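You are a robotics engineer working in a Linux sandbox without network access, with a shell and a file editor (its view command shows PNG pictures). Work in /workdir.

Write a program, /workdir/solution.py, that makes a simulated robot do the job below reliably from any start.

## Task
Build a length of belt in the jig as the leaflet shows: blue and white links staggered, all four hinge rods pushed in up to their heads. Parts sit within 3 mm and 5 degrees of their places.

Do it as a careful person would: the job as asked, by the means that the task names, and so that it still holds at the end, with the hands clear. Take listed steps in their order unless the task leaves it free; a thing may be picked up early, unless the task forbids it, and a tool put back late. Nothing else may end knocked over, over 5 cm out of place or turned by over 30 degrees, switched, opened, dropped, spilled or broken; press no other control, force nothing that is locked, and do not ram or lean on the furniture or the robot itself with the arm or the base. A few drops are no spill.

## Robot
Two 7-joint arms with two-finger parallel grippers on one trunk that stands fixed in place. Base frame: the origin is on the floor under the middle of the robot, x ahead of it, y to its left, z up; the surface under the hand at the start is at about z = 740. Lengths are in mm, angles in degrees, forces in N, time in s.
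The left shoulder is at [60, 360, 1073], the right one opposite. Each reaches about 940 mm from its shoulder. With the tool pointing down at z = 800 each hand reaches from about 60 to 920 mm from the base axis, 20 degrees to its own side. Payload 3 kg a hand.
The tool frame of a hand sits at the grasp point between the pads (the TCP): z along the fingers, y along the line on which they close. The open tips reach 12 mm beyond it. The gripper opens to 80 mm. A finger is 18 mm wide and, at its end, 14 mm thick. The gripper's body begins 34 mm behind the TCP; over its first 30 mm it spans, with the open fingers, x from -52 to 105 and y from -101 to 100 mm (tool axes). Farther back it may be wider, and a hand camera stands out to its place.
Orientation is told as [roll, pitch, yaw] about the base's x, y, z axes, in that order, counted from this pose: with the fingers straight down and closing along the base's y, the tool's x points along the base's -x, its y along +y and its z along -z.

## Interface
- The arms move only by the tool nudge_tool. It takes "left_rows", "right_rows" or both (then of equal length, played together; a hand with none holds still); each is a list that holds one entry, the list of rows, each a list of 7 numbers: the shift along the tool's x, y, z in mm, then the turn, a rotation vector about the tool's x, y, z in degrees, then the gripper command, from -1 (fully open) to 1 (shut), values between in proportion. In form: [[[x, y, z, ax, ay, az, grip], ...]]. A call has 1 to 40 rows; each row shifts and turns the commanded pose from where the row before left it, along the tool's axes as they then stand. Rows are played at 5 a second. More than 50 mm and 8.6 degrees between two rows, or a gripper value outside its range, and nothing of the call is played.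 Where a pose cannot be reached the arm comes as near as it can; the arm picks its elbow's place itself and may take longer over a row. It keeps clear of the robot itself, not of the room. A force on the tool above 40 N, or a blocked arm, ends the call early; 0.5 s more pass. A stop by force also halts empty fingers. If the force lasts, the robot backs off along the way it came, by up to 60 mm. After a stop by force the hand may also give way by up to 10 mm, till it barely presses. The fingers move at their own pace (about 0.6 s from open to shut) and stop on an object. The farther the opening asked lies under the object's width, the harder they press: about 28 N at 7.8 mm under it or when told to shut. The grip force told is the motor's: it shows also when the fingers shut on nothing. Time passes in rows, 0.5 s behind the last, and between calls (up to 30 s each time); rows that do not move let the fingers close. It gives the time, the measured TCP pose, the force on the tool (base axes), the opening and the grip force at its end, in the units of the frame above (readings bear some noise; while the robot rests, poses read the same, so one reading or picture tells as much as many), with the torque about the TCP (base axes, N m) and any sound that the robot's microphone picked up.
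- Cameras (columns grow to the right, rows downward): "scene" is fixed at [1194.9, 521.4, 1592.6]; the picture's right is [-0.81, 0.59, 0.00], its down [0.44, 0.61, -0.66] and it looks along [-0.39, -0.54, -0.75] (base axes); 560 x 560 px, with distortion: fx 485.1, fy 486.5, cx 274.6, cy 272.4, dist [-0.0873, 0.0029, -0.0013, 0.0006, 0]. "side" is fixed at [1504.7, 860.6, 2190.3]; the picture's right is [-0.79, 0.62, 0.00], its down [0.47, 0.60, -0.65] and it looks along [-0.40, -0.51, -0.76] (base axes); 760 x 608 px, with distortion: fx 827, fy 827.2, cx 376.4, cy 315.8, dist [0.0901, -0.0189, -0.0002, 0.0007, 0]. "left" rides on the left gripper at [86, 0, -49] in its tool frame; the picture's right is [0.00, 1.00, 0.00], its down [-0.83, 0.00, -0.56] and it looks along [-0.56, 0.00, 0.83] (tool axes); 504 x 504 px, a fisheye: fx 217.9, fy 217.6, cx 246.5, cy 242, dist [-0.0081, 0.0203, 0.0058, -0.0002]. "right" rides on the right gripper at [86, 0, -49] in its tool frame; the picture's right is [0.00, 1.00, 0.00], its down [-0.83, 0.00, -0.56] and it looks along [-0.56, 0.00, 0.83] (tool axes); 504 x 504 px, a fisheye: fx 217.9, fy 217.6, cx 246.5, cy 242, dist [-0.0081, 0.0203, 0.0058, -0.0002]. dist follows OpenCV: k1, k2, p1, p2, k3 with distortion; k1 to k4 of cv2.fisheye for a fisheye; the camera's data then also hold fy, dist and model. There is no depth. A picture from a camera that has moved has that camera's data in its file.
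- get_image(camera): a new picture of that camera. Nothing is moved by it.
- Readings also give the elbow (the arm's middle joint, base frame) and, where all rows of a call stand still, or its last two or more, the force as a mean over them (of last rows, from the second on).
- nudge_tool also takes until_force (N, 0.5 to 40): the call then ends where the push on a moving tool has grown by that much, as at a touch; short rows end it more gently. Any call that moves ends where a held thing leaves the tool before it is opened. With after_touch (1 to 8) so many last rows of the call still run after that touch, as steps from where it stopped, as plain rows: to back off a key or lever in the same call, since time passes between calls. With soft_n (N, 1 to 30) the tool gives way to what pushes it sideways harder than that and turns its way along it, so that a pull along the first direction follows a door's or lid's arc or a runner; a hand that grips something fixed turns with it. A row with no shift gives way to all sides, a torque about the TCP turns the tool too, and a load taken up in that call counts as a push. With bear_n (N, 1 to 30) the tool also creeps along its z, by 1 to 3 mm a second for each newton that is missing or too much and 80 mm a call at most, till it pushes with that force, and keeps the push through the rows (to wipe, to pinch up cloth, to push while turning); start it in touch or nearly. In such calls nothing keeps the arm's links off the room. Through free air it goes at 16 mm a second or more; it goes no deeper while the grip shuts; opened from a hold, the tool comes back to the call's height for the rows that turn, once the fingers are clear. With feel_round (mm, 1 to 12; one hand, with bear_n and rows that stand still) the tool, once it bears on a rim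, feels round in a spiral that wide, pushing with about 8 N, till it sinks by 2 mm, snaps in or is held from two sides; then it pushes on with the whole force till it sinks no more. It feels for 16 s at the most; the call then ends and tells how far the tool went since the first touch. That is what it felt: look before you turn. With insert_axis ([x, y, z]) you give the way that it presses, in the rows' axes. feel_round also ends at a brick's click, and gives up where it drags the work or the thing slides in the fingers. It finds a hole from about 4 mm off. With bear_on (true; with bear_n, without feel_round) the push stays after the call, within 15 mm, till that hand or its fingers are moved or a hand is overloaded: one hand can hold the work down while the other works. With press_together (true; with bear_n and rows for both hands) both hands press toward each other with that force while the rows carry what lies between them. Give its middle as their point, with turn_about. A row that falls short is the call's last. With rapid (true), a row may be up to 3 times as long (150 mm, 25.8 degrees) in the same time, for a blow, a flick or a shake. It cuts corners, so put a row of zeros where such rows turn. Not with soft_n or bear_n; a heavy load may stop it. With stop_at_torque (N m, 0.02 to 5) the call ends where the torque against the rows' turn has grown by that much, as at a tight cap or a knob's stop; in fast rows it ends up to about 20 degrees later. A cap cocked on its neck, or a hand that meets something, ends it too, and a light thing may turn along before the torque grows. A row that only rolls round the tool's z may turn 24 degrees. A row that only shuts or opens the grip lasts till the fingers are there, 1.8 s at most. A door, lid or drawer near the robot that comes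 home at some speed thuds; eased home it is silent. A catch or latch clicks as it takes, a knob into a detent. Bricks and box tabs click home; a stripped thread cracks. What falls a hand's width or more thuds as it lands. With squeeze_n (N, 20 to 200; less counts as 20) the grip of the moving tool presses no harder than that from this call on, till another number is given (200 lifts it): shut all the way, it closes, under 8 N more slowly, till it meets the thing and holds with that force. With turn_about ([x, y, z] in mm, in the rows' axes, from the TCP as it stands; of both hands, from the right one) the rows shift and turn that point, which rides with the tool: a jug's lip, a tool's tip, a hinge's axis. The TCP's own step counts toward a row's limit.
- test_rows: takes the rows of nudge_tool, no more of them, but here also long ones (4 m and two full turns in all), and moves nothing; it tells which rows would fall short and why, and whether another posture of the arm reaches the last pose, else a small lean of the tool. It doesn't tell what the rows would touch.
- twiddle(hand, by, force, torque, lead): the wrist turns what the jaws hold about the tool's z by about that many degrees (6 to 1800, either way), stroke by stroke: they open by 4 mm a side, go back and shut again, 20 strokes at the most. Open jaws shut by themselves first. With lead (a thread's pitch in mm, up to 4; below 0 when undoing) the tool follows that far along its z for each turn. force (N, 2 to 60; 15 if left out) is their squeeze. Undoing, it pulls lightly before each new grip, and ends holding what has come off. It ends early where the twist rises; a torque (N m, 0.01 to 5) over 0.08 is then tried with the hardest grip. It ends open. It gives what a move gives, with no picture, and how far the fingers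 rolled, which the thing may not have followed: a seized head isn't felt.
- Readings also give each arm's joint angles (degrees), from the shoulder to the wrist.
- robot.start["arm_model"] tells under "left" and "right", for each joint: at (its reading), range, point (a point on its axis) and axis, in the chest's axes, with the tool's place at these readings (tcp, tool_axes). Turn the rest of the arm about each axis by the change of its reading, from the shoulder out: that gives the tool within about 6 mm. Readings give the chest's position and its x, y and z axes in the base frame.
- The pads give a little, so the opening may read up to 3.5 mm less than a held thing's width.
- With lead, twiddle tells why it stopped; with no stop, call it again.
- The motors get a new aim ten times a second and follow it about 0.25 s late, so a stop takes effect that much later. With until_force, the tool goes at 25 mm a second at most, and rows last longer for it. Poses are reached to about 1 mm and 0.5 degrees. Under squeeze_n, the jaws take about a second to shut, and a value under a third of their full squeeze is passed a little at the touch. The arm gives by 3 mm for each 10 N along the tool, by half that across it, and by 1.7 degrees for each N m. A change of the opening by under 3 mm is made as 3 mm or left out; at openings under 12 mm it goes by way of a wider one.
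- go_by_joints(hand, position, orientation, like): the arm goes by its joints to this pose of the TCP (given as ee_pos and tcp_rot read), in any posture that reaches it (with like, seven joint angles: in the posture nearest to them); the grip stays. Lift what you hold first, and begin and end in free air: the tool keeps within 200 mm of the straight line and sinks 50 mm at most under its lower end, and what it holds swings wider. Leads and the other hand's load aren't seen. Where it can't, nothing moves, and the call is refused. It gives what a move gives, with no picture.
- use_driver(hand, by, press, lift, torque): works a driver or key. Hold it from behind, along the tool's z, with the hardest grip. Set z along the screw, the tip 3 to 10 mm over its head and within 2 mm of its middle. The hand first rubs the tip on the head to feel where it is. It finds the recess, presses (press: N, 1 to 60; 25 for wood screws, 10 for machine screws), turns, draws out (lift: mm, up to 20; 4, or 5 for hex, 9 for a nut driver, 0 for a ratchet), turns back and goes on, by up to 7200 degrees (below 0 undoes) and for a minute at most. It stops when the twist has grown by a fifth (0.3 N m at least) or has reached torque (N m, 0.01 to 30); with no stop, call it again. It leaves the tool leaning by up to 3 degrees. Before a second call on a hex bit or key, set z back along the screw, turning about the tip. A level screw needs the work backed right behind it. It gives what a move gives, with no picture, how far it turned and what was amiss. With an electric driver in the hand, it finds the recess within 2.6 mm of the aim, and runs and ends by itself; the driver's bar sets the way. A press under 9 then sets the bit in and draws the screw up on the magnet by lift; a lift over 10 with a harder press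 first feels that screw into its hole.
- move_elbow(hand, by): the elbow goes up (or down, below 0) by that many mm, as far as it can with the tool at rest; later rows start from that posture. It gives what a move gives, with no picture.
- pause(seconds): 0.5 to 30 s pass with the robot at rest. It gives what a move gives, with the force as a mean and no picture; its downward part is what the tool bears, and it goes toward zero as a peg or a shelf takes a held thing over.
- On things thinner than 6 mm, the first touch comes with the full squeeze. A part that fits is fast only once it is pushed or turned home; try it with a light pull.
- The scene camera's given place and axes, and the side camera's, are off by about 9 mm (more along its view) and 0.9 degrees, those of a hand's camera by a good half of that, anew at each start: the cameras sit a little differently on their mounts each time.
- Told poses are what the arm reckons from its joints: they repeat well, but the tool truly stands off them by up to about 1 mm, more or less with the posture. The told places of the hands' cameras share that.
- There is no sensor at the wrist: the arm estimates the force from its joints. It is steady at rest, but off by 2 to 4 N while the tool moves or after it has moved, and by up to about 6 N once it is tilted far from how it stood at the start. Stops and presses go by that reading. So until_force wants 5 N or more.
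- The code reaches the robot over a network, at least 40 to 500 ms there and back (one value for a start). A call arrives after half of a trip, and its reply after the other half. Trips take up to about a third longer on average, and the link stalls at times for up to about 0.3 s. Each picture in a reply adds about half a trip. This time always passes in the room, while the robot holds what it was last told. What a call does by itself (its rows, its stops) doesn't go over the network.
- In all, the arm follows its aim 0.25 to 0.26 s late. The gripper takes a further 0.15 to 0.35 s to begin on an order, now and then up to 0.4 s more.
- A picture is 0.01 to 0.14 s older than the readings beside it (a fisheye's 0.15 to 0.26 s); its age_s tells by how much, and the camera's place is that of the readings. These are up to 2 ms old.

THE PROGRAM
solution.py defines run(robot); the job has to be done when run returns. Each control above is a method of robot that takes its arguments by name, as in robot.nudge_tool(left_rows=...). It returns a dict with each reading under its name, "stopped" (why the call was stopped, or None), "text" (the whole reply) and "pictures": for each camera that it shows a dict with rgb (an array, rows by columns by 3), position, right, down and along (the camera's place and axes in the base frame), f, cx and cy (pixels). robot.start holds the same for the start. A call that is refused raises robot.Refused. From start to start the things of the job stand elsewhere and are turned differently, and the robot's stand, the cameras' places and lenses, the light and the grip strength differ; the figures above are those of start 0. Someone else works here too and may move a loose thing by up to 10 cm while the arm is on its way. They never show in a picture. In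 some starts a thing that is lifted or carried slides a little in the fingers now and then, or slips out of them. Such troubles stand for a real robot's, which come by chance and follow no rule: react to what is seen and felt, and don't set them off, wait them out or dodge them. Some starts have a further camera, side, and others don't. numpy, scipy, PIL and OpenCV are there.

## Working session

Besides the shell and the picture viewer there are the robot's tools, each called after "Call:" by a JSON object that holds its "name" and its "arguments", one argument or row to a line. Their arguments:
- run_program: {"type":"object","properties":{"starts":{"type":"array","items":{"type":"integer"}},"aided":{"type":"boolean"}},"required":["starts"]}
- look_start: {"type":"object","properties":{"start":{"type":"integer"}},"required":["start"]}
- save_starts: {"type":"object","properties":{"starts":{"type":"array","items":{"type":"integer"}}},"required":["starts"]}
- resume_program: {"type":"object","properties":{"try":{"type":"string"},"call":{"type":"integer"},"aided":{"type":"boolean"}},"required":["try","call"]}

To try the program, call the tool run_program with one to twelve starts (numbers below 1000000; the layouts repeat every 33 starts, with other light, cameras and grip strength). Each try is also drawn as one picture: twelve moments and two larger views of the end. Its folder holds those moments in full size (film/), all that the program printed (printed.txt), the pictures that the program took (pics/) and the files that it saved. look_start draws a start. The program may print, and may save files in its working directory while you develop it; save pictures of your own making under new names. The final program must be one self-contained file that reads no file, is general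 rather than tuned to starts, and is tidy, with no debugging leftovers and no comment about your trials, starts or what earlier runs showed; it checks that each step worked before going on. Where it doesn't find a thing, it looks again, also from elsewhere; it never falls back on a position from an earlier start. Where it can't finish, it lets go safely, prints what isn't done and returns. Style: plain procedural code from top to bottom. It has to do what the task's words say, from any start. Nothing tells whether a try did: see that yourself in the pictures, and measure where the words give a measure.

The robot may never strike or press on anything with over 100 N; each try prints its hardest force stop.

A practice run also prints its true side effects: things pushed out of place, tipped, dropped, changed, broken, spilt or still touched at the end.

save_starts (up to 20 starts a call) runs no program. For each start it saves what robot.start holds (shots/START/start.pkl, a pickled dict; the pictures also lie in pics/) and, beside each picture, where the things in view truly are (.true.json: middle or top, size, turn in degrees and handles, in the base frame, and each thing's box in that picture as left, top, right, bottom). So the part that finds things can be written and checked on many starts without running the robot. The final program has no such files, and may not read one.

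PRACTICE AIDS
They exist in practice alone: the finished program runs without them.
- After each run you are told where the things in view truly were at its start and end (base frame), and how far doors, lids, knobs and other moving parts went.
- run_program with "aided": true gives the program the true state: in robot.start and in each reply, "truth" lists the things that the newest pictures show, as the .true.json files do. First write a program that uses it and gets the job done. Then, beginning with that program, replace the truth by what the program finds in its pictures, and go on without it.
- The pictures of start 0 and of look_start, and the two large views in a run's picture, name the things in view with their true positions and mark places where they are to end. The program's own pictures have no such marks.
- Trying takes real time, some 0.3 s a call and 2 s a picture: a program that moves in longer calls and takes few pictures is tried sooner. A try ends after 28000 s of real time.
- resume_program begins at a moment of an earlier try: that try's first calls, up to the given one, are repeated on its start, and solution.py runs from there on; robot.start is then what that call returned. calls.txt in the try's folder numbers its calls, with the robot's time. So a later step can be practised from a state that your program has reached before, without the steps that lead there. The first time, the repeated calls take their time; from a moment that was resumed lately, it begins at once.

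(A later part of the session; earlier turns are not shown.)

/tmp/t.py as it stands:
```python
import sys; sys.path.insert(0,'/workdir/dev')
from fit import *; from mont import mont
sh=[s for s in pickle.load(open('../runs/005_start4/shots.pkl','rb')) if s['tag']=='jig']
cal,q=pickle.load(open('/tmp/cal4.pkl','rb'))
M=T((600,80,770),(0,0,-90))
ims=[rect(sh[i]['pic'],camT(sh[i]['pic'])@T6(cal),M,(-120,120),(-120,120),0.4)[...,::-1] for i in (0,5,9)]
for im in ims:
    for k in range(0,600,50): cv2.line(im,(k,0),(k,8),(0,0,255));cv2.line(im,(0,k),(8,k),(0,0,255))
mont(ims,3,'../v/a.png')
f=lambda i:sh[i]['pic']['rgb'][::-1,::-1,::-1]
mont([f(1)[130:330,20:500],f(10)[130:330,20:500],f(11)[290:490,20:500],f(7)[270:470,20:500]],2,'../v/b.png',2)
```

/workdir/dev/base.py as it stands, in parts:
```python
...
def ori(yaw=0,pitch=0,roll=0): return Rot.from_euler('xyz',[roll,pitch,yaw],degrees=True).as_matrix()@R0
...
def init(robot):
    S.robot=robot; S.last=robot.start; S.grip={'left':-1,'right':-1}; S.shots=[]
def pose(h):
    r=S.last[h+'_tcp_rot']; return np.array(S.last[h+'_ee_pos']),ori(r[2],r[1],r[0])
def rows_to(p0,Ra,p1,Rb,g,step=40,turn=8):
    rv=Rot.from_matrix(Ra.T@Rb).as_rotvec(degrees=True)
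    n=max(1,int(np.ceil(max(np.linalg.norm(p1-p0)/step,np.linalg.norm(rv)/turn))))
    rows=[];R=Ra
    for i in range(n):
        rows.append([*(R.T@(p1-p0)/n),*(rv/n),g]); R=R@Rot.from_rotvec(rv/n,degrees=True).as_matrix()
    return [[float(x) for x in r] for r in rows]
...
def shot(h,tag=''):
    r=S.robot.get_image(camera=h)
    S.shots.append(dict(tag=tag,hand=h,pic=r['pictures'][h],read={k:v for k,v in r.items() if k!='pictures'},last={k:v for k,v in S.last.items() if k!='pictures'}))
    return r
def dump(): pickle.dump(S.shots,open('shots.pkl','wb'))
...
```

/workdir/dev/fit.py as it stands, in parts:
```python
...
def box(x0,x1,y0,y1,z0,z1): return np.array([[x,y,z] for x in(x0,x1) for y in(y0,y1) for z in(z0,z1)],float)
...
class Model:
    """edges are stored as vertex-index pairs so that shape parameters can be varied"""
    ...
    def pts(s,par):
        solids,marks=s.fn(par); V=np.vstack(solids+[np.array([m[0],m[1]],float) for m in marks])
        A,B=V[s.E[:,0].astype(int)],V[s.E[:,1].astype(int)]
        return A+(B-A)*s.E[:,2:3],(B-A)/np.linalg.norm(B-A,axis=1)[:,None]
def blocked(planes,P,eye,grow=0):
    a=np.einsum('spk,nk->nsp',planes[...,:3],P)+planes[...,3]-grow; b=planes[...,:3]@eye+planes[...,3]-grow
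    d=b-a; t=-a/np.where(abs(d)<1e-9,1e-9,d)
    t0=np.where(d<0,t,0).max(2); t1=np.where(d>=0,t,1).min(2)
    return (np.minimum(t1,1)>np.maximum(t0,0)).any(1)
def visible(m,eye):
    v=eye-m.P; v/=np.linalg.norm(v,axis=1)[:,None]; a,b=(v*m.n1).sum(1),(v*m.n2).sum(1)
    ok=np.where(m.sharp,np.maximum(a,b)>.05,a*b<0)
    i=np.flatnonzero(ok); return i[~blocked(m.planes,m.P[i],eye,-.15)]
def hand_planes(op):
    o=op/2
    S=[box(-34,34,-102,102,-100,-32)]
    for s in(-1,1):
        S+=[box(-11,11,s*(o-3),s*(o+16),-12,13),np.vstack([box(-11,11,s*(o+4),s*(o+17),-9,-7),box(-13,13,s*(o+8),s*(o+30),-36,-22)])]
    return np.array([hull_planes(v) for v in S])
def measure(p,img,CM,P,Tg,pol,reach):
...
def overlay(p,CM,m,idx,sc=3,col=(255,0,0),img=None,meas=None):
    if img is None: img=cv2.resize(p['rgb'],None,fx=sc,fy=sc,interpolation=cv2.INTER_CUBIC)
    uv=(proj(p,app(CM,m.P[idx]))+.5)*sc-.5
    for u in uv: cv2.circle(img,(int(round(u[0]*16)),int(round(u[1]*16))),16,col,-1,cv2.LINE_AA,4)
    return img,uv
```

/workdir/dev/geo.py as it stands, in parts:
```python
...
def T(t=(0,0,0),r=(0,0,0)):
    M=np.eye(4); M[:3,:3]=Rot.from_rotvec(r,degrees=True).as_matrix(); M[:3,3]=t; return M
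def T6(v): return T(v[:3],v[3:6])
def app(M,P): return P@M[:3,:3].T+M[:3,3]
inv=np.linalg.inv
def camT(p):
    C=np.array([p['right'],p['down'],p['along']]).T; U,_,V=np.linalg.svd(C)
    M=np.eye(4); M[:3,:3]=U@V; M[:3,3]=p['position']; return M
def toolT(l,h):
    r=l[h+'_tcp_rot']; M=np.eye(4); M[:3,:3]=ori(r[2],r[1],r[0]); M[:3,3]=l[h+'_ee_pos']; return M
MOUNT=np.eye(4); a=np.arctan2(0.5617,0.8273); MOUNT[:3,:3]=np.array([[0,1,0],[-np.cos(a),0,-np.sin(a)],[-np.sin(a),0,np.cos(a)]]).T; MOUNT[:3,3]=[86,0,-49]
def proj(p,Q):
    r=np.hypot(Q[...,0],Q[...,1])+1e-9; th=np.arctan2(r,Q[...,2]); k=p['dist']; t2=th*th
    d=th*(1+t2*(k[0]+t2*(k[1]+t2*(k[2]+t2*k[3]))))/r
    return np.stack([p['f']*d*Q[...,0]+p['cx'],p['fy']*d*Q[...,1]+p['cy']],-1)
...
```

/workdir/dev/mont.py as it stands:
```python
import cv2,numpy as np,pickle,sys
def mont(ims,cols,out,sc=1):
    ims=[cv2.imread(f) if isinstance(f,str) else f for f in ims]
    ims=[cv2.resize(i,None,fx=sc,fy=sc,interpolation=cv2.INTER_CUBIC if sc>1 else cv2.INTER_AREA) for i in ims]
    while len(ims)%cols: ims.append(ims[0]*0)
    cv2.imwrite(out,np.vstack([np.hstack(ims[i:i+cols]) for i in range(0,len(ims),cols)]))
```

View /workdir/v/a.png

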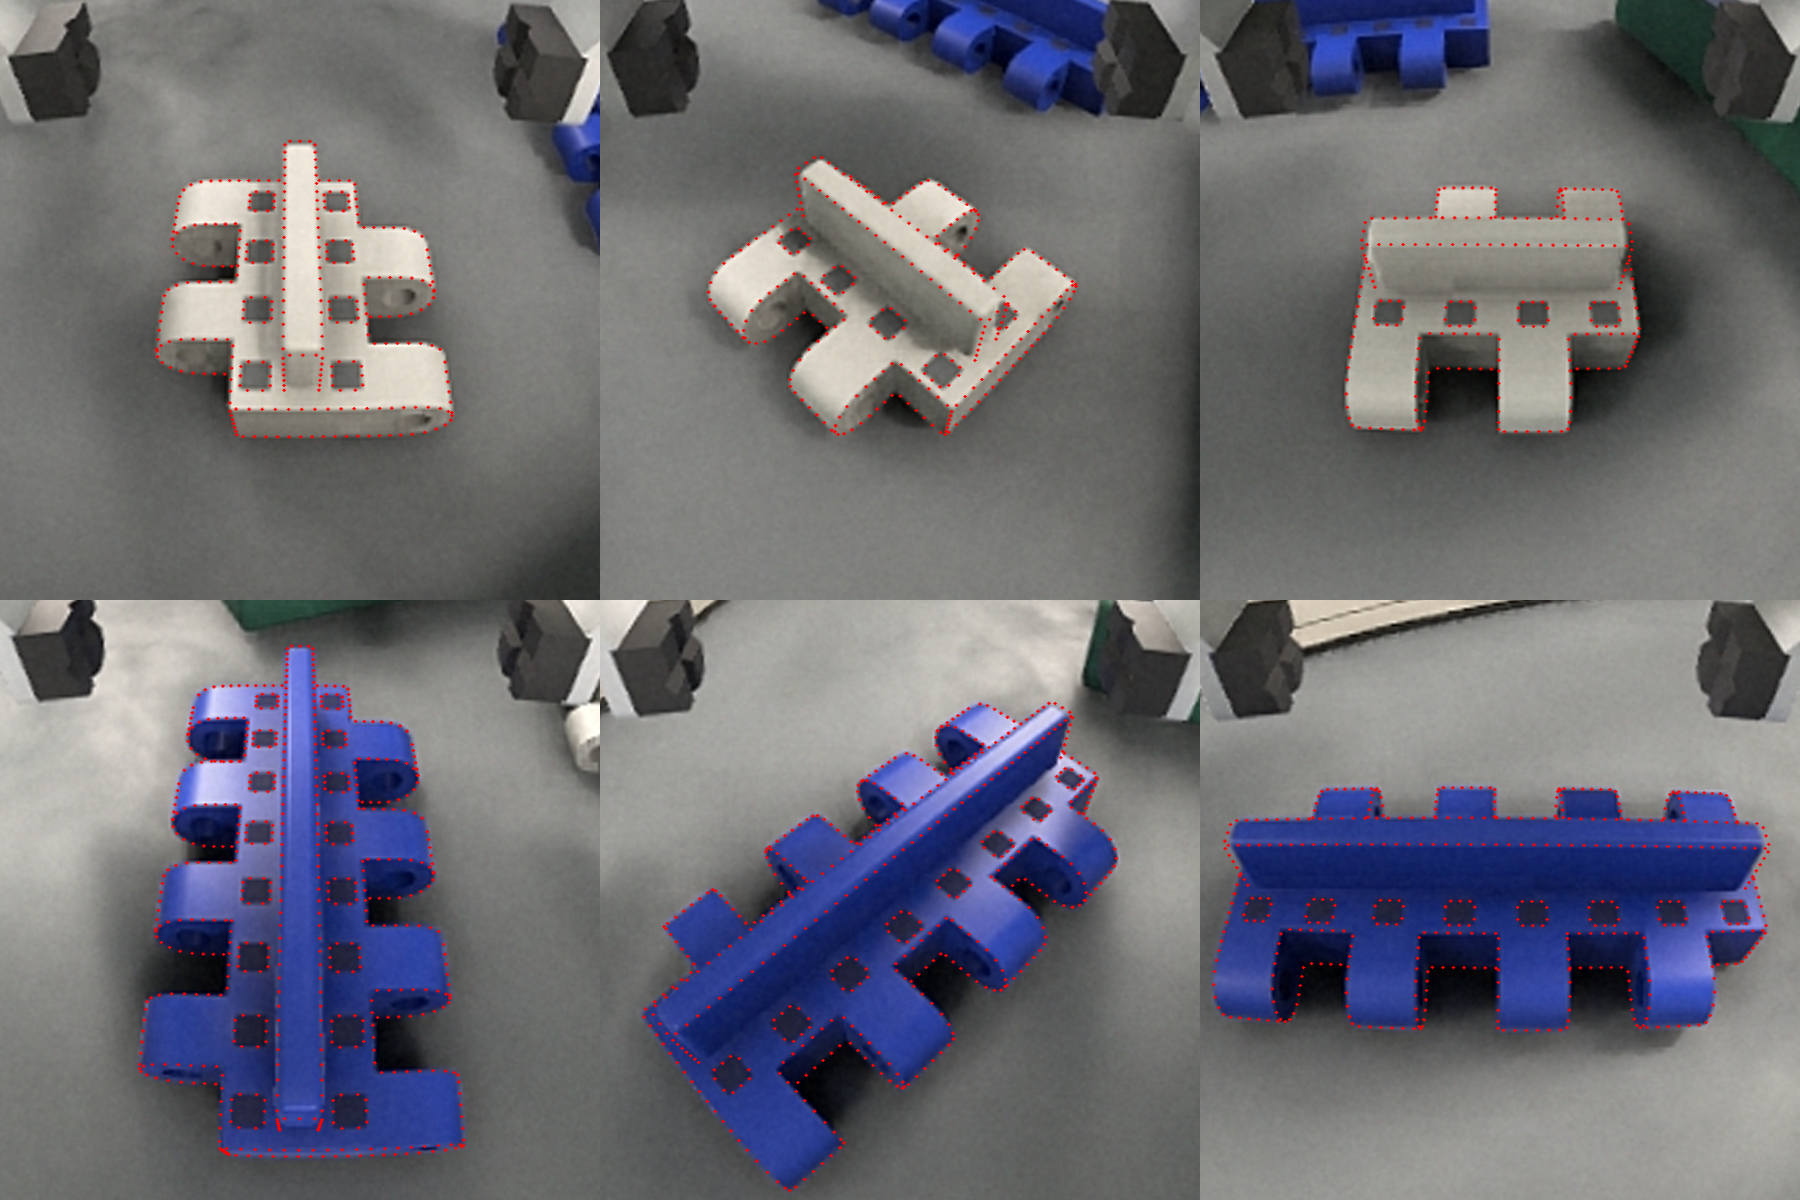

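View /workdir/v/b.png

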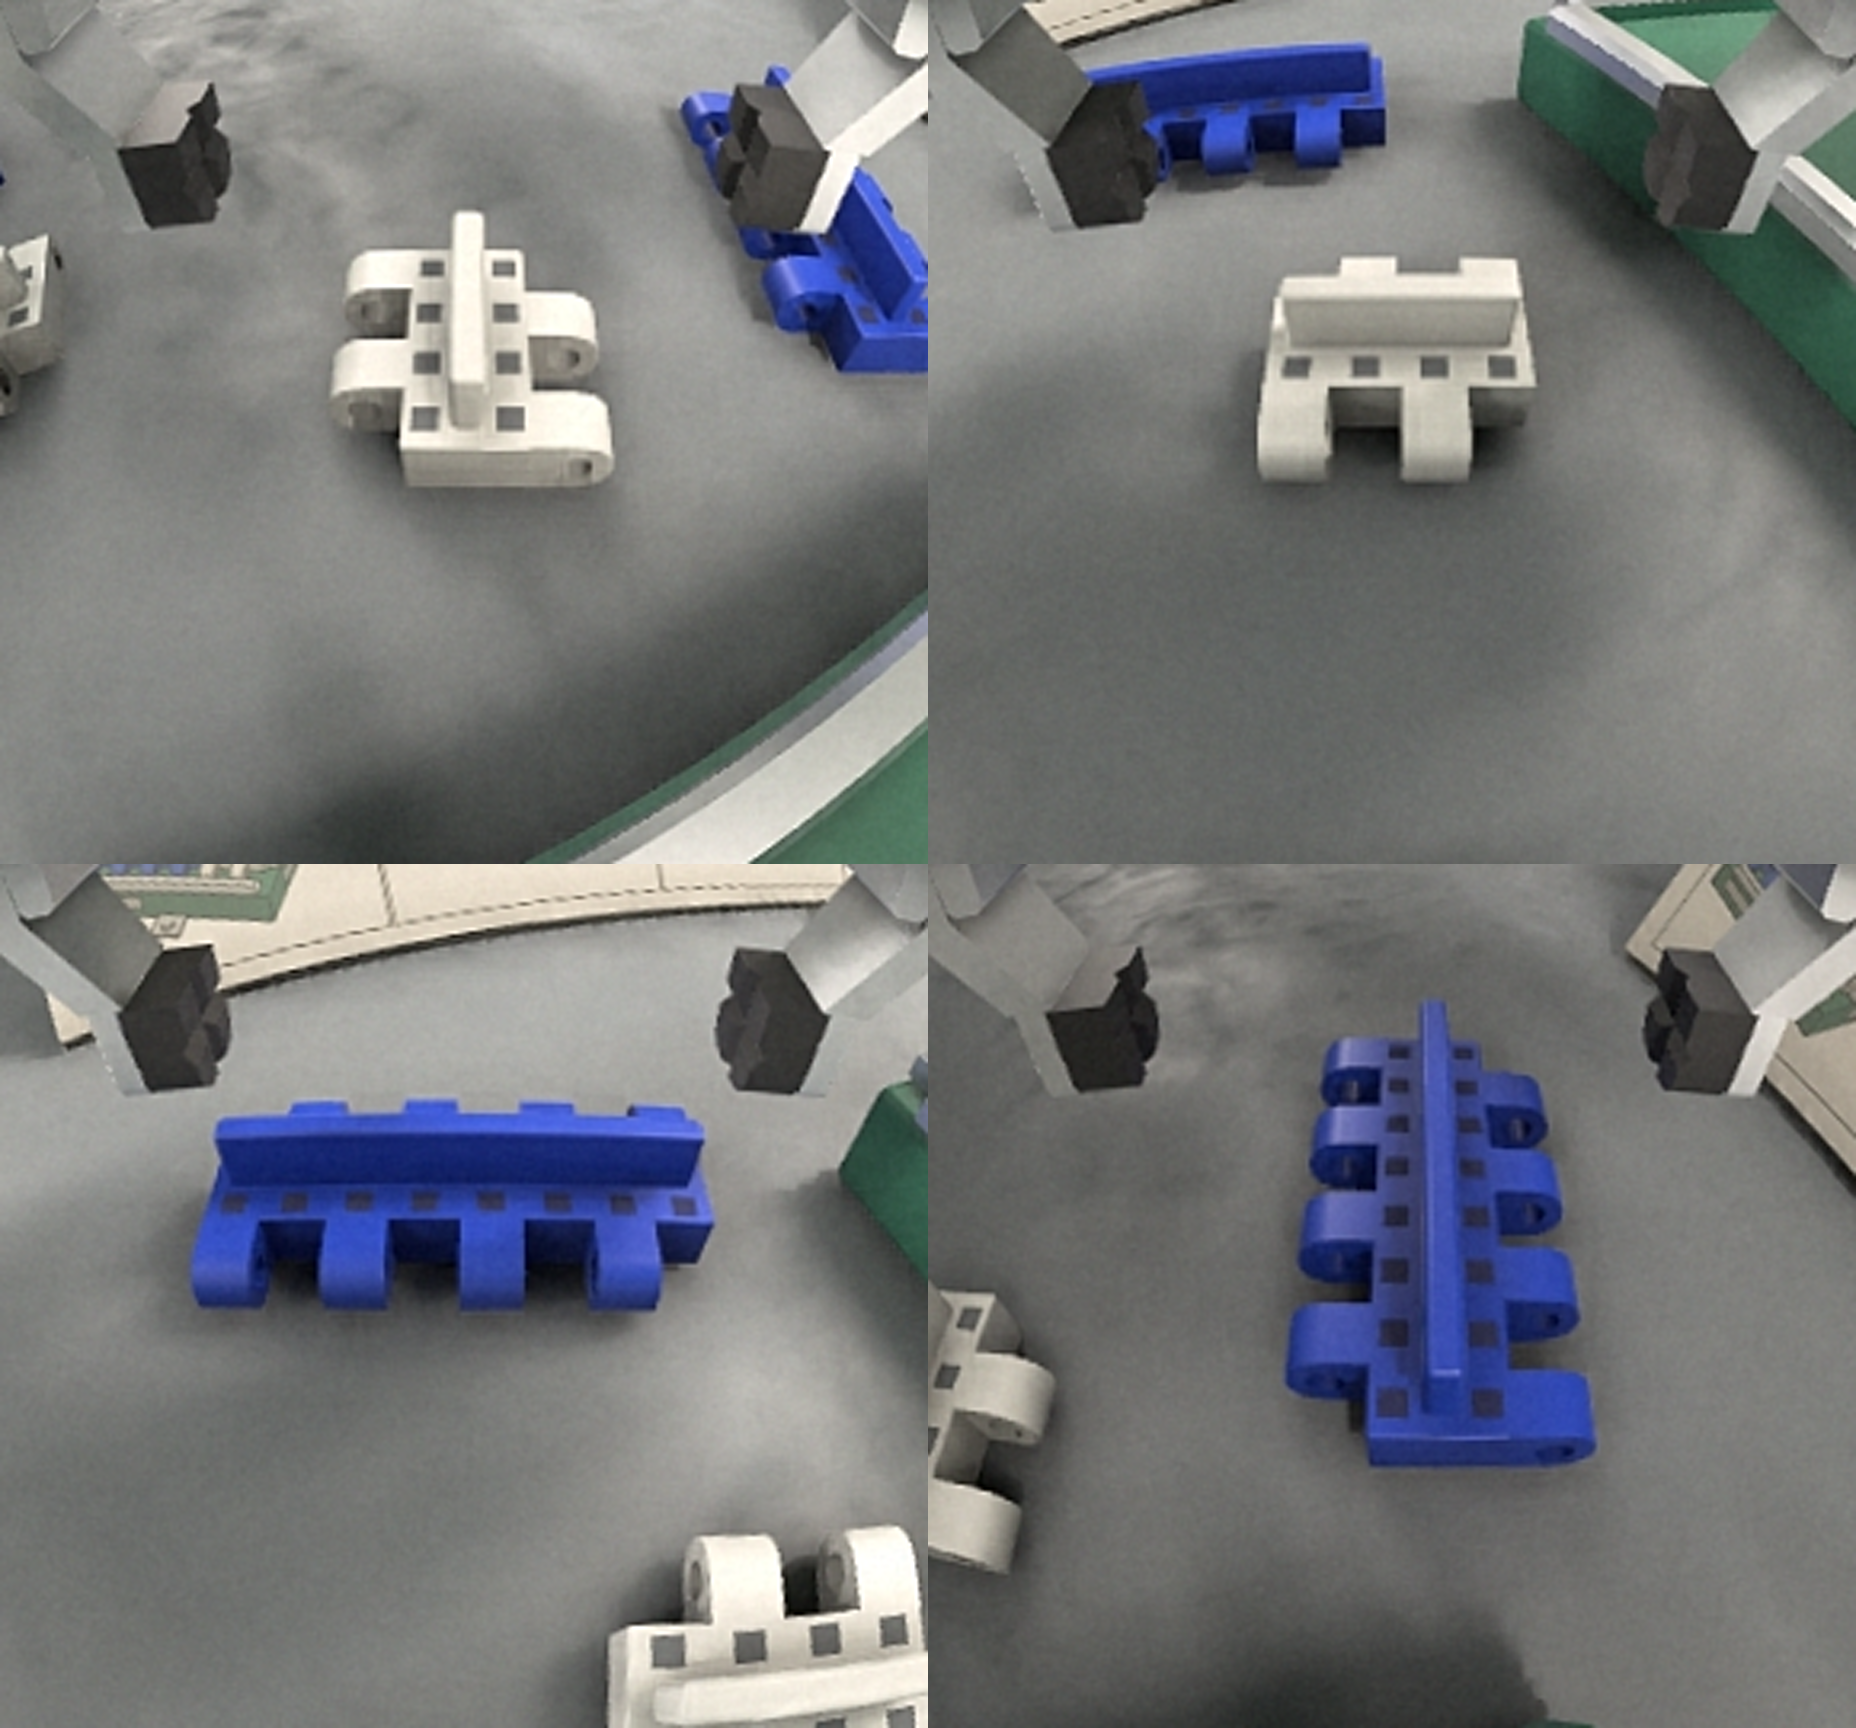

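```bash
cd /workdir/dev; rm ../v/*.png; sed -i 's/\[...,::-1\] for i in (0,5,9)/[...,::-1].copy() for i in (0,5,9)/' /tmp/t.py; python3 /tmp/t.py
```

```text
(no output)
```

View /workdir/v/a.png

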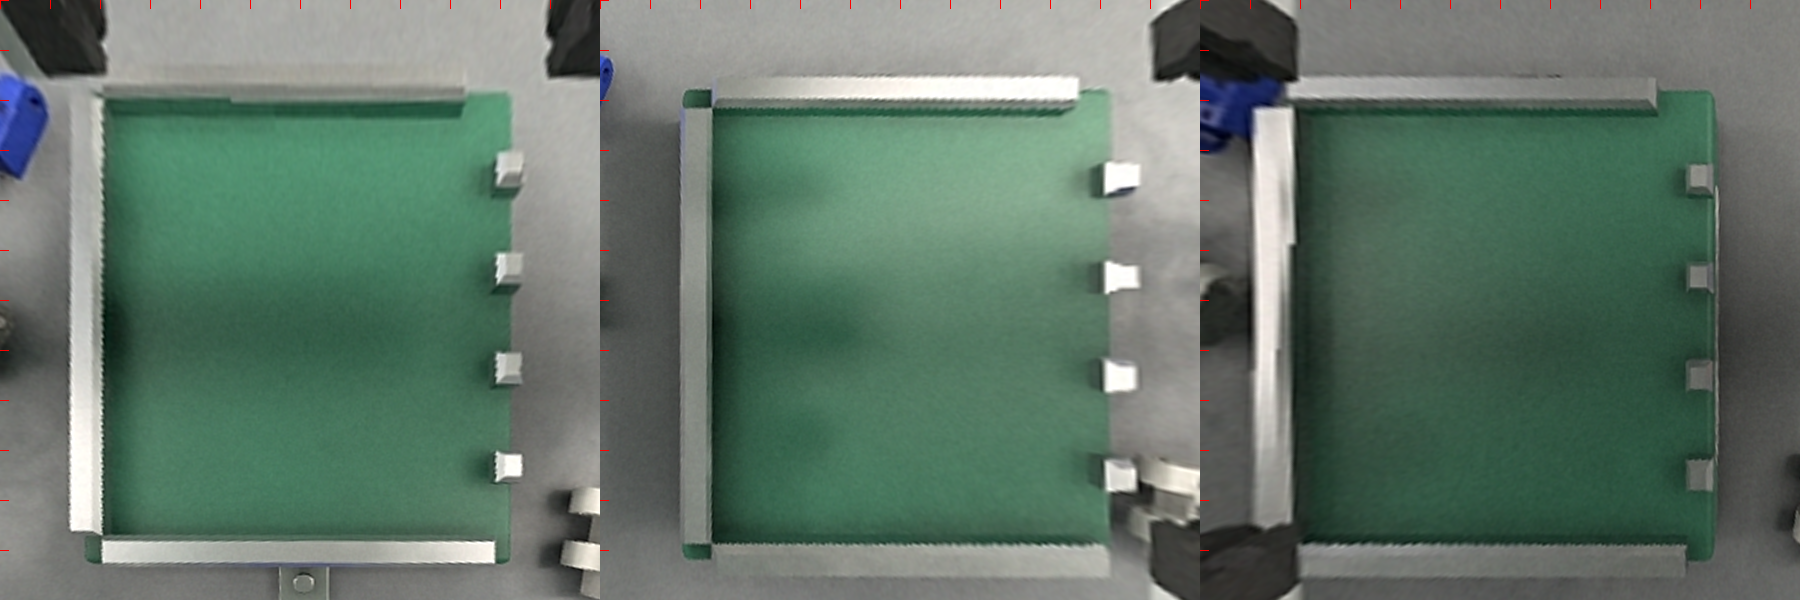

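View /workdir/v/b.png

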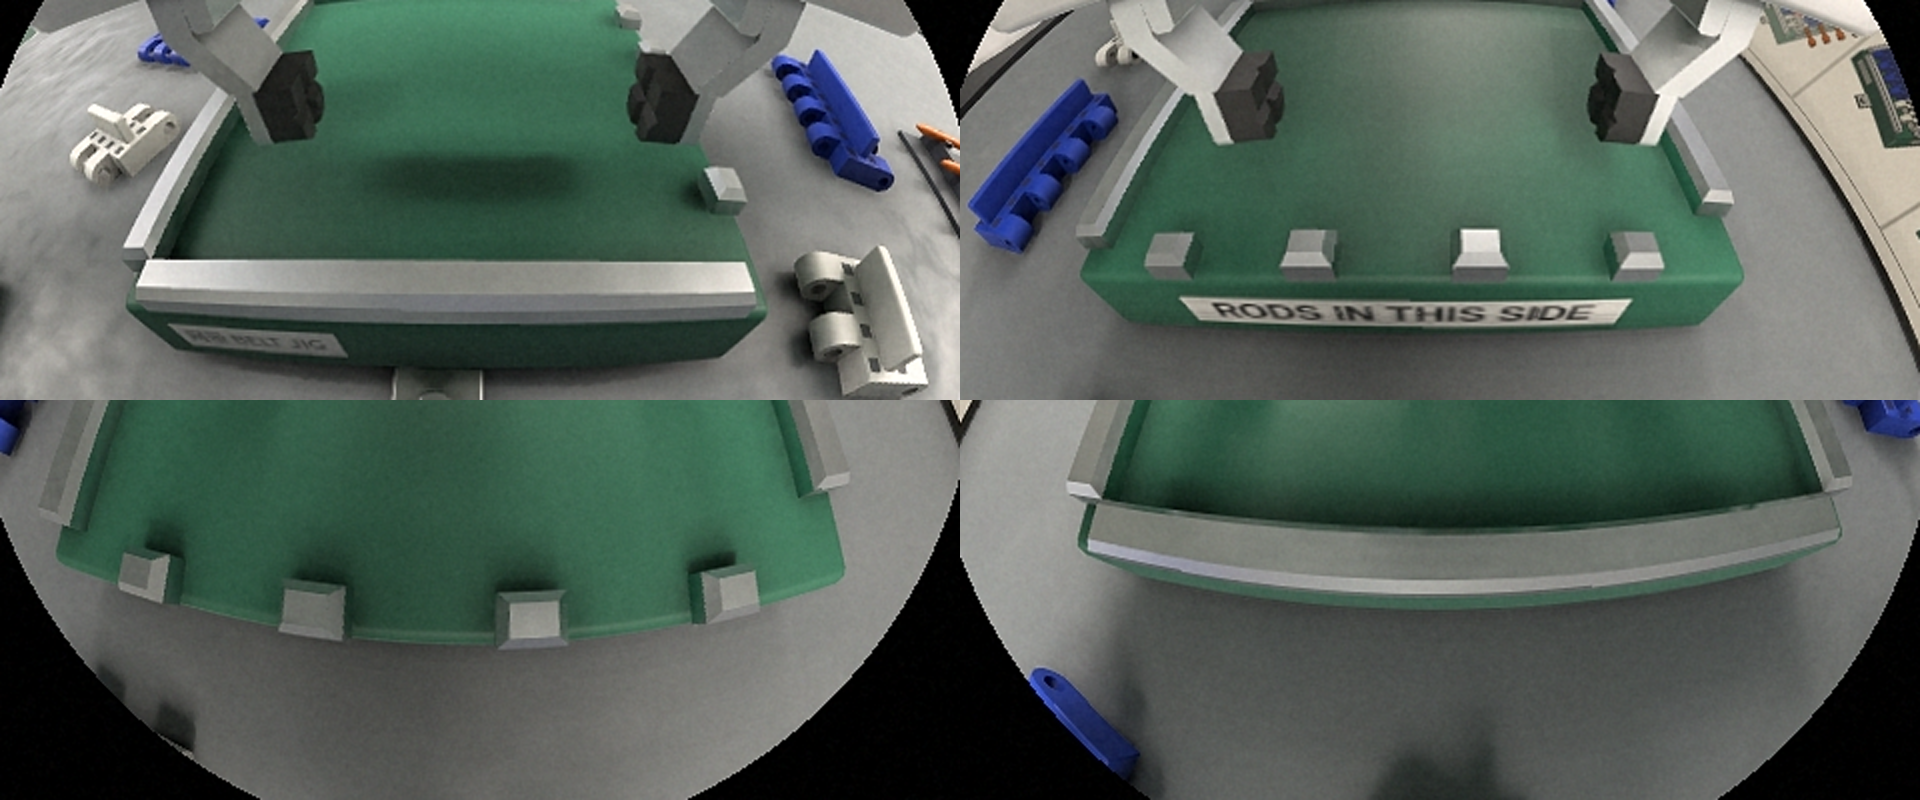

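```bash
cd /workdir/dev; cat >> fit.py <<'E'
def jig_fn(q):
    def rail(x0,x1,y0,y1): c=q['c']; return np.vstack([box(x0,x1,y0,y1,0,q['h1']),box(x0+c,x1-c,y0+c,y1-c,q['h2'],q['h2'])[::2]])
    ix,iy,w=q['ix'],q['iy'],q['w']
    S=[box(-q['hx'],q['hx'],-q['hy'],q['hy'],-30,-q['drop']),rail(-ix-w,-ix,-q['ly'],q['ly']),rail(-q['fx0'],q['fx1'],-iy-w,-iy),rail(-q['fx0'],q['bx1'],iy,iy+w)]
    S+=[rail(q['px'],q['px']+w,y*q['pp']-q['pw'],y*q['pp']+q['pw']) for y in(-1.5,-.5,.5,1.5)]
    z=(0,0,1)
    marks=[((-ix,-iy,0),(-ix,iy,0),z,0),((-ix,-iy,0),(q['fx1'],-iy,0),z,0),((-ix,iy,0),(q['bx1'],iy,0),z,0)]
    return S,marks
JQ=dict(c=1.7,h1=6,h2=10,ix=75.5,iy=84,w=9,hx=85.5,hy=94,drop=.5,ly=84,fx0=75.5,fx1=75.5,bx1=63,px=75.5,pp=38,pw=5.5)
def ba(sh,objs,fn,q,cal,reaches,fixed,first=3,step=3,calw=None,usetool=False,op=80,sig=1):
    names=[k for k in q if k not in fixed]; q=dict(q); dv=np.zeros((len(sh),6)); objs=np.array(objs,float); cal0=cal.copy()
    OM=lambda v:T(v[:3],(0,0,v[3]))
    base=lambda s:toolT(s['last'],s['hand'])@MOUNT if usetool else camT(s['pic'])
    for it,reach in enumerate(reaches):
        m=Model(fn,q,step); obs=[]
        for j,s in enumerate(sh):
          for k,o in enumerate(objs):
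            C=base(s)@T6(cal)@T6(dv[j]); M=OM(o); CM=inv(C)@M
            i=visible(m,inv(CM)[:3,3]); TM=inv(toolT(s['last'],s['hand']))
            i=i[~blocked(hand_planes(op),app(TM@M,m.P[i]),(TM@C)[:3,3])]
            obs.append((j,k,i,*measure(s['pic'],s['pic']['rgb'].astype(np.float32),CM,m.P[i],m.T[i],m.pol[i],reach)))
        free=names if it>=first else []; a=6+objs.size; b=a+len(free)
        def res(x):
            qq=dict(q); qq.update(zip(free,x[a:b])); P=m.pts(qq)[0]; d=x[b:].reshape(-1,6); O=x[6:a].reshape(-1,4)
            Cs=[inv(base(s)@T6(x[:6])@T6(d[j])) for j,s in enumerate(sh)]
            out=[w*((proj(sh[j]['pic'],app(Cs[j]@OM(O[k]),P[i]))-uv)*n).sum(1) for j,k,i,uv,n,w in obs]
            return np.concatenate(out+[(d*[1,1,1,5,5,5]).ravel()*sig,(x[:6]-cal0)*calw,(O[:,2]-objs[:,2])*100])
        x=np.r_[cal,objs.ravel(),[q[k] for k in free],dv.ravel()]
        for _ in range(3):
            r=res(x); J=np.array([(res(x+1e-4*e)-r)/1e-4 for e in np.eye(len(x))]).T if _==0 else J
            W=1/(1+(r/(reach*.2))**2); W[-dv.size-6-len(objs):]=1; x=x-np.linalg.solve(J.T@(J*W[:,None])+1e-1*np.eye(len(x)),J.T@(W*r))
        cal=x[:6]; objs=x[6:a].reshape(-1,4); q.update(zip(free,x[a:b])); dv=x[b:].reshape(-1,6)
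    print('cal',np.round(cal,2),'res',np.median(abs(r[r!=0]))); print({k:round(float(v),2) for k,v in q.items()}); print(np.round(objs,2)); print('dv std',np.round(dv.std(0),3))
    def draw(j,sc=2):
        im=None
        for jj,k,i,*_ in obs:
            if jj==j: im,_=overlay(sh[j]['pic'],inv(base(sh[j])@T6(cal)@T6(dv[j]))@OM(objs[k]),m,i,sc=sc,img=im)
        return im[::-1,::-1,::-1]
    return q,cal,objs,draw
def rod_fn(q):
    ring=lambda x,r:[(x,r*np.cos(a),r*np.sin(a)) for a in np.arange(16)*np.pi/8+.01]
    # origin: middle of the head; tip towards -x
    h=q['hl']/2
    return [np.array(ring(-h,q['hr'])+ring(h,q['hr'])),np.array(ring(-h,q['r'])+ring(-q['sl'],q['r'])),np.array(ring(-q['sl'],q['r'])+ring(-q['tl'],q['tr']))],[]
RQ=dict(hl=16,hr=6,r=3,sl=148,tl=156,tr=1)
E
cat > /tmp/t.py <<'E'
import sys; sys.path.insert(0,'/workdir/dev')
from fit import *; from mont import mont
al=pickle.load(open('../runs/005_start4/shots.pkl','rb'))
sh=[s for s in al if s['tag']=='jig']
cal,q=pickle.load(open('/tmp/cal4.pkl','rb'))
for ut in (True,False):
  q,c,o,draw=ba(sh,[(589.4,80.6,770,-90)],jig_fn,JQ,cal,(4,3,3,3,3,2,2,2,2,2),[],first=2,calw=np.array([.1,.1,.1,1,1,1]),usetool=ut)
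ims=[draw(1)[250:650],draw(11)[600:1000]]
sh=[s for s in al if s['tag']=='rod']
d=np.array([np.cos(np.radians(-100)),np.sin(np.radians(-100))])
objs=[(*(np.array(c)+74*d),759,-100) for c in((510,-275),(543,-281),(577,-286),(610,-292))]
q,c,o,draw=ba(sh,objs,rod_fn,RQ,np.zeros(6),(10,10,8,6,5,4,3,3,3,2,2,2,2),[],first=6,calw=np.array([.1,.1,.1,1,1,1]),sig=5)
ims+=[draw(1)[300:700],draw(2)[300:700]]
mont(ims,2,'../v/a.png')
E
rm ../v/*; time python3 /tmp/t.py
```

```text
cal [ 0.37  2.15 -3.27  0.13  0.07 -0.36] res 0.12413220368919875
{'c': 1.95, 'h1': 2.96, 'h2': 9.0, 'ix': 75.73, 'iy': 83.48, 'w': 12.02, 'hx': 84.55, 'hy': 94.89, 'drop': 1.39, 'ly': 83.59, 'fx0': 75.77, 'fx1': 75.02, 'bx1': 62.86, 'px': 74.05, 'pp': 37.94, 'pw': 6.03}
[[589.97  79.6  770.   -89.89]]
dv std [0.226 0.437 0.613 0.103 0.075 0.058]
cal [ 0.39  2.58 -3.88  0.19  0.05 -0.32] res 0.12926478989150103
{'c': 1.8, 'h1': 2.35, 'h2': 9.21, 'ix': 74.5, 'iy': 83.67, 'w': 11.64, 'hx': 86.06, 'hy': 94.86, 'drop': 1.2, 'ly': 83.58, 'fx0': 74.29, 'fx1': 76.41, 'bx1': 64.26, 'px': 75.63, 'pp': 37.93, 'pw': 5.91}
[[589.44  80.99 770.   -89.9 ]]
dv std [0.304 0.339 0.602 0.09  0.068 0.053]
cal [ 3.61 -0.82  4.08  0.11  0.26 -0.1 ] res 0.20440421972765327
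{'hl': 15.2, 'hr': 6.08, 'r': 3.03, 'sl': 149.59, 'tl': 155.15, 'tr': 0.91}
[[ 497.56 -348.05  759.02 -100.03]
 [ 530.98 -353.96  758.99 -100.05]
 [ 564.32 -359.94  759.02 -100.1 ]
 [ 597.64 -365.86  758.98 -100.08]]
dv std [0.09  0.089 0.139 0.008 0.008 0.008]
real	0m10.193s
user	0m13.996s
sys	0m0.128s
```

View /workdir/v/a.png

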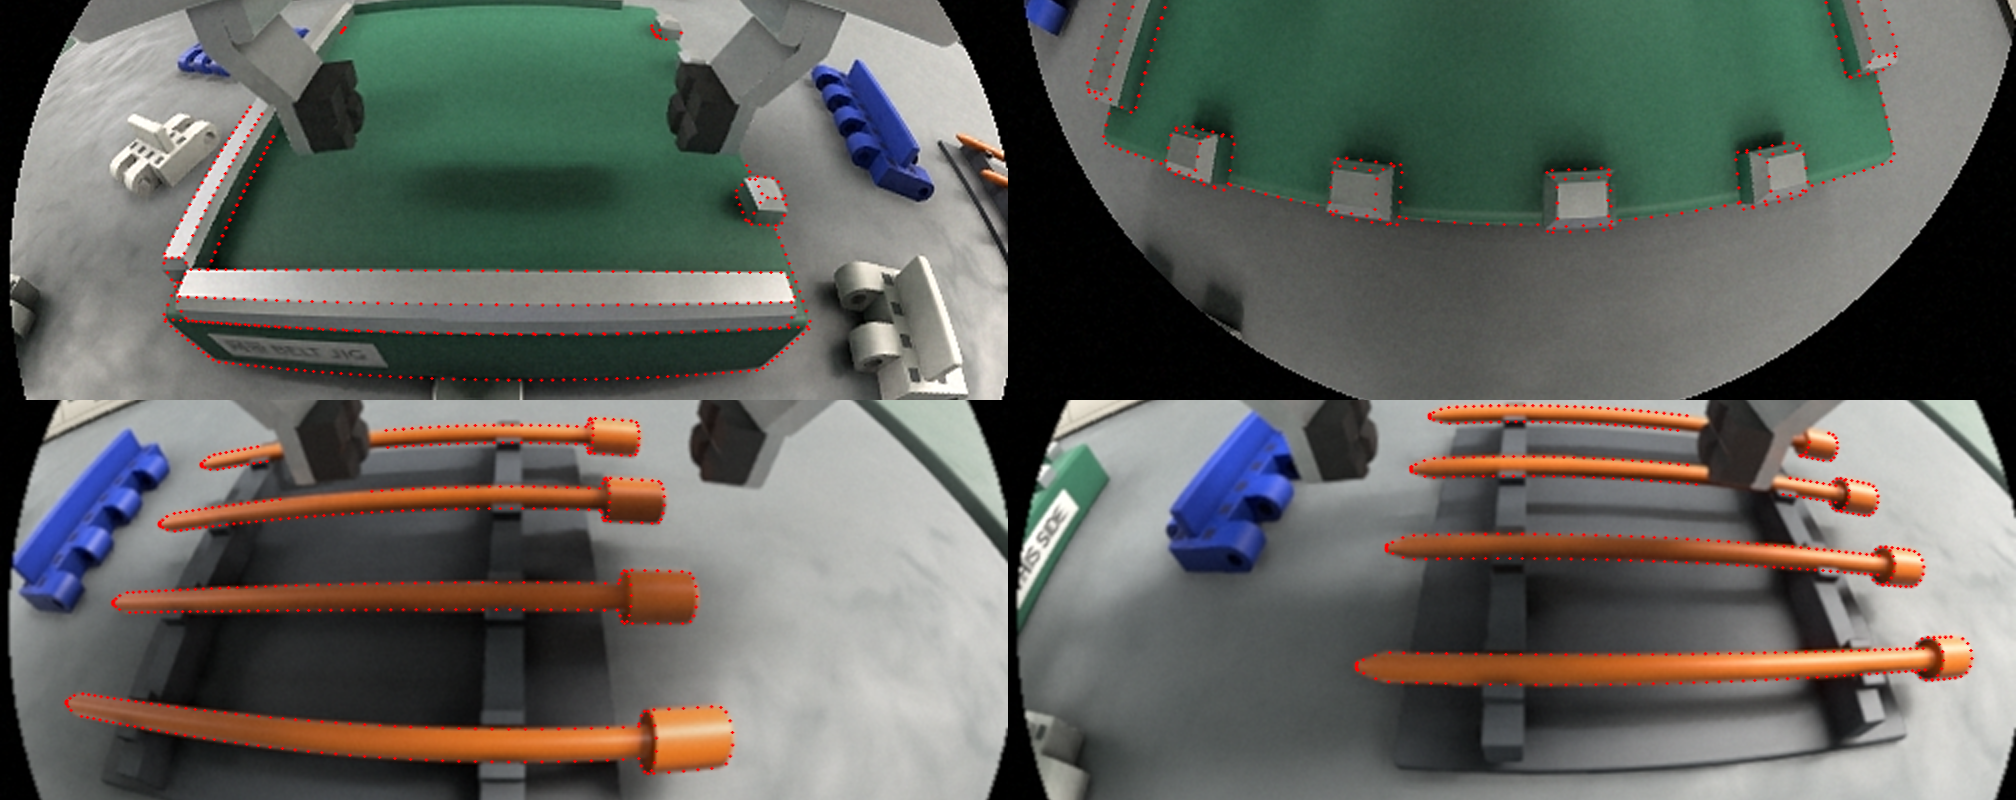

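```bash
cd /workdir/dev; cat > /tmp/t.py <<'E'
import sys; sys.path.insert(0,'/workdir/dev')
from fit import *; from mont import mont
al=pickle.load(open('../runs/005_start4/shots.pkl','rb'))
sh=[s for s in al if s['tag']=='jig']
cal,q=pickle.load(open('/tmp/cal4.pkl','rb'))
def fn(q):
    def rail(x0,x1,y0,y1): c=q['c']; return np.vstack([box(x0,x1,y0,y1,0,q['h1']),box(x0+c,x1-c,y0+c,y1-c,q['h2'],q['h2'])[::2]])
    ix,iy,w=q['ix'],q['iy'],q['w']
    S=[rail(-ix-w,-ix,-q['ly'],q['ly']),rail(-q['fx0'],q['fx1'],-iy-w,-iy),rail(-q['fx0'],q['bx1'],iy,iy+w)]
    S+=[rail(ix,ix+q['pl'],y*q['pp']-q['pw'],y*q['pp']+q['pw']) for y in(-1.5,-.5,.5,1.5)]
    z=(0,0,1)
    marks=[((-ix,-iy,0),(-ix,iy,0),z,0),((-ix,-iy,0),(q['fx1'],-iy,0),z,0),((-ix,iy,0),(q['bx1'],iy,0),z,0)]
    return S,marks
for h1 in (3,5):
  Q=dict(c=2,h1=h1,h2=9,ix=75.3,iy=83.6,w=11.6,ly=83.6,fx0=75.3,fx1=75.3,bx1=63.5,pp=38,pw=6,pl=10)
  q,c,o,draw=ba(sh,[(589.4,80.6,770,-90)],fn,Q,cal,(4,3,3,3,3,3,2,2,2,2,2,2),[],first=2,calw=np.array([.1,.1,.1,1,1,1]),step=2,sig=3)
mont([draw(10,5)[1050:1450,300:1300],draw(10,5)[1050:1450,1300:2300],draw(11,5)[1700:2100,300:1300],draw(1,5)[1100:1500,1300:2300]],2,'../v/a.png')
E
rm ../v/*; time python3 /tmp/t.py
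```

```text
cal [ 0.24  2.47 -4.14  0.18  0.06 -0.29] res 0.0923499121696137
{'c': 1.96, 'h1': 5.71, 'h2': 9.09, 'ix': 75.58, 'iy': 83.57, 'w': 12.0, 'ly': 83.68, 'fx0': 75.58, 'fx1': 75.54, 'bx1': 63.52, 'pp': 37.99, 'pw': 6.04, 'pl': 10.01}
[[589.69  80.01 770.   -89.94]]
dv std [0.097 0.139 0.101 0.018 0.023 0.015]
cal [ 0.24  2.47 -4.14  0.18  0.06 -0.29] res 0.09246012952415048
{'c': 1.96, 'h1': 5.72, 'h2': 9.09, 'ix': 75.58, 'iy': 83.57, 'w': 12.0, 'ly': 83.68, 'fx0': 75.58, 'fx1': 75.54, 'bx1': 63.52, 'pp': 37.99, 'pw': 6.04, 'pl': 10.01}
[[589.69  80.01 770.   -89.94]]
dv std [0.097 0.138 0.101 0.018 0.023 0.015]
real	0m9.180s
user	0m12.060s
sys	0m0.207s
```

View /workdir/v/a.png

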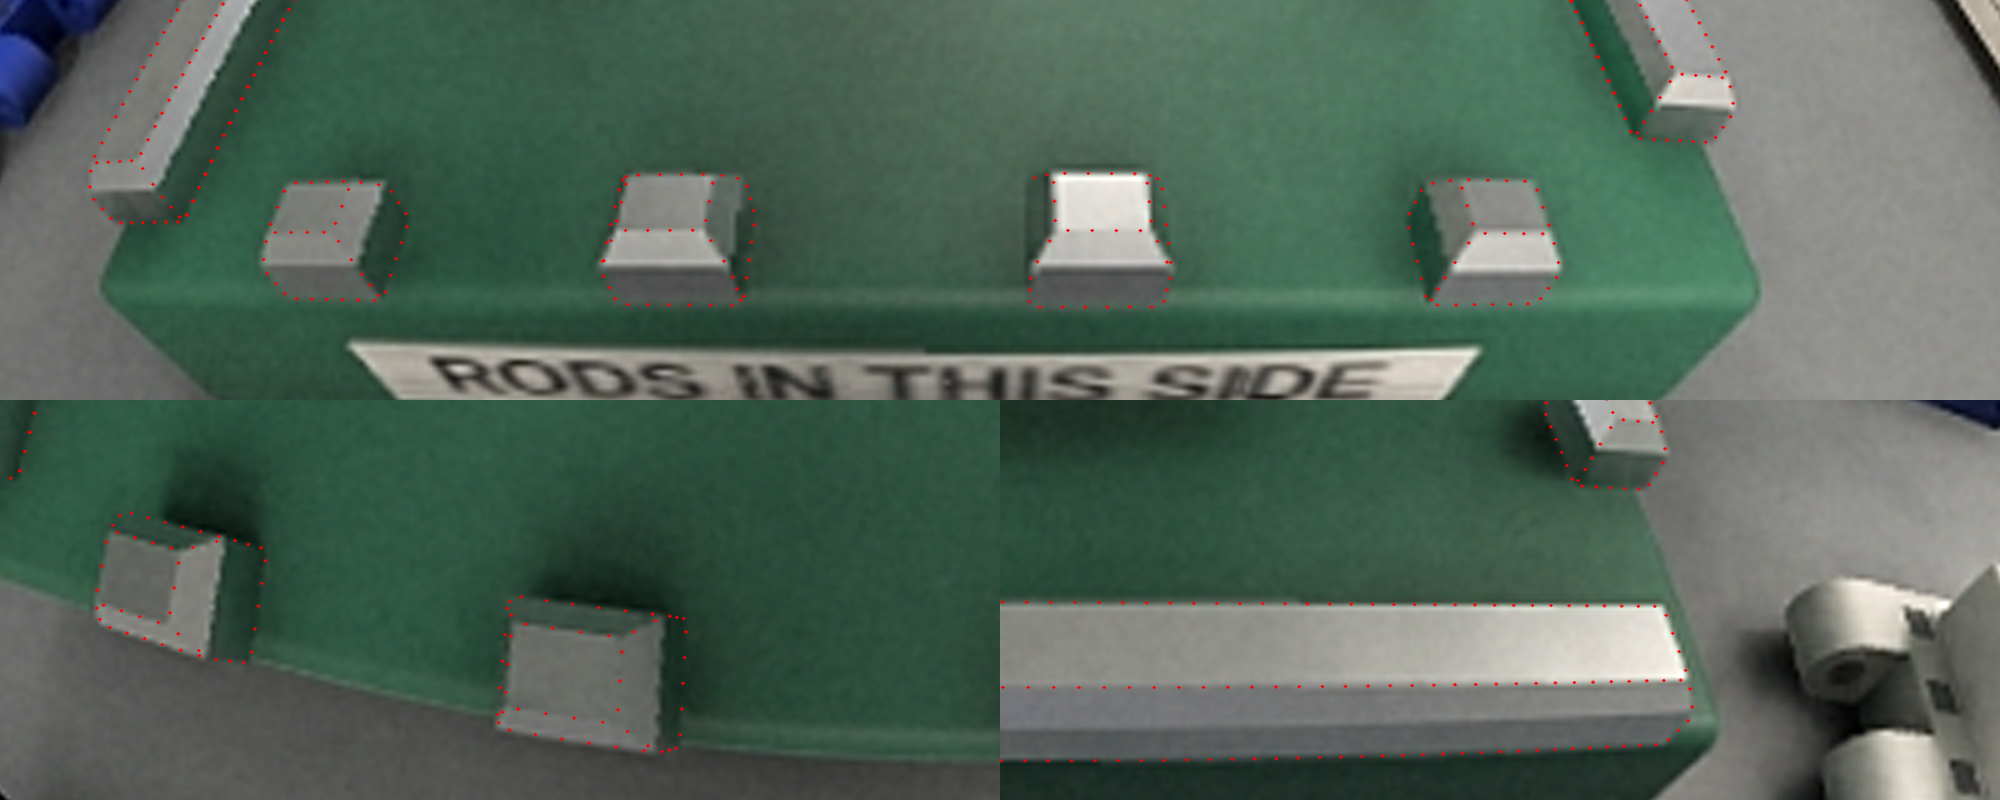

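```bash
cd /workdir
cat dev/base.py > solution.py; cat >> solution.py <<'E'
def both(pl,pr):
    rows={}
    for h,p in(('left',pl),('right',pr)):
        p0,Ra=pose(h); rows[h]=rows_to(p0,Ra,np.array(p,float),ori(0),-1)
    n=max(map(len,rows.values()))+2
    S.last=S.robot.nudge_tool(**{h+'_rows':[r+[[0,0,0,0,0,0,-1]]*(n-len(r))] for h,r in rows.items()})
def run(robot):
    init(robot)
    l,r=pose('left')[0],pose('right')[0]
    both([l[0],l[1],1060],[r[0],r[1],1060])
    for x,y in((520,330),(740,190)):
        both([x,y,1060],[x,-y,1060]); shot('left','survey'); shot('right','survey')
    dump()
E
```

```text
(no output)
```

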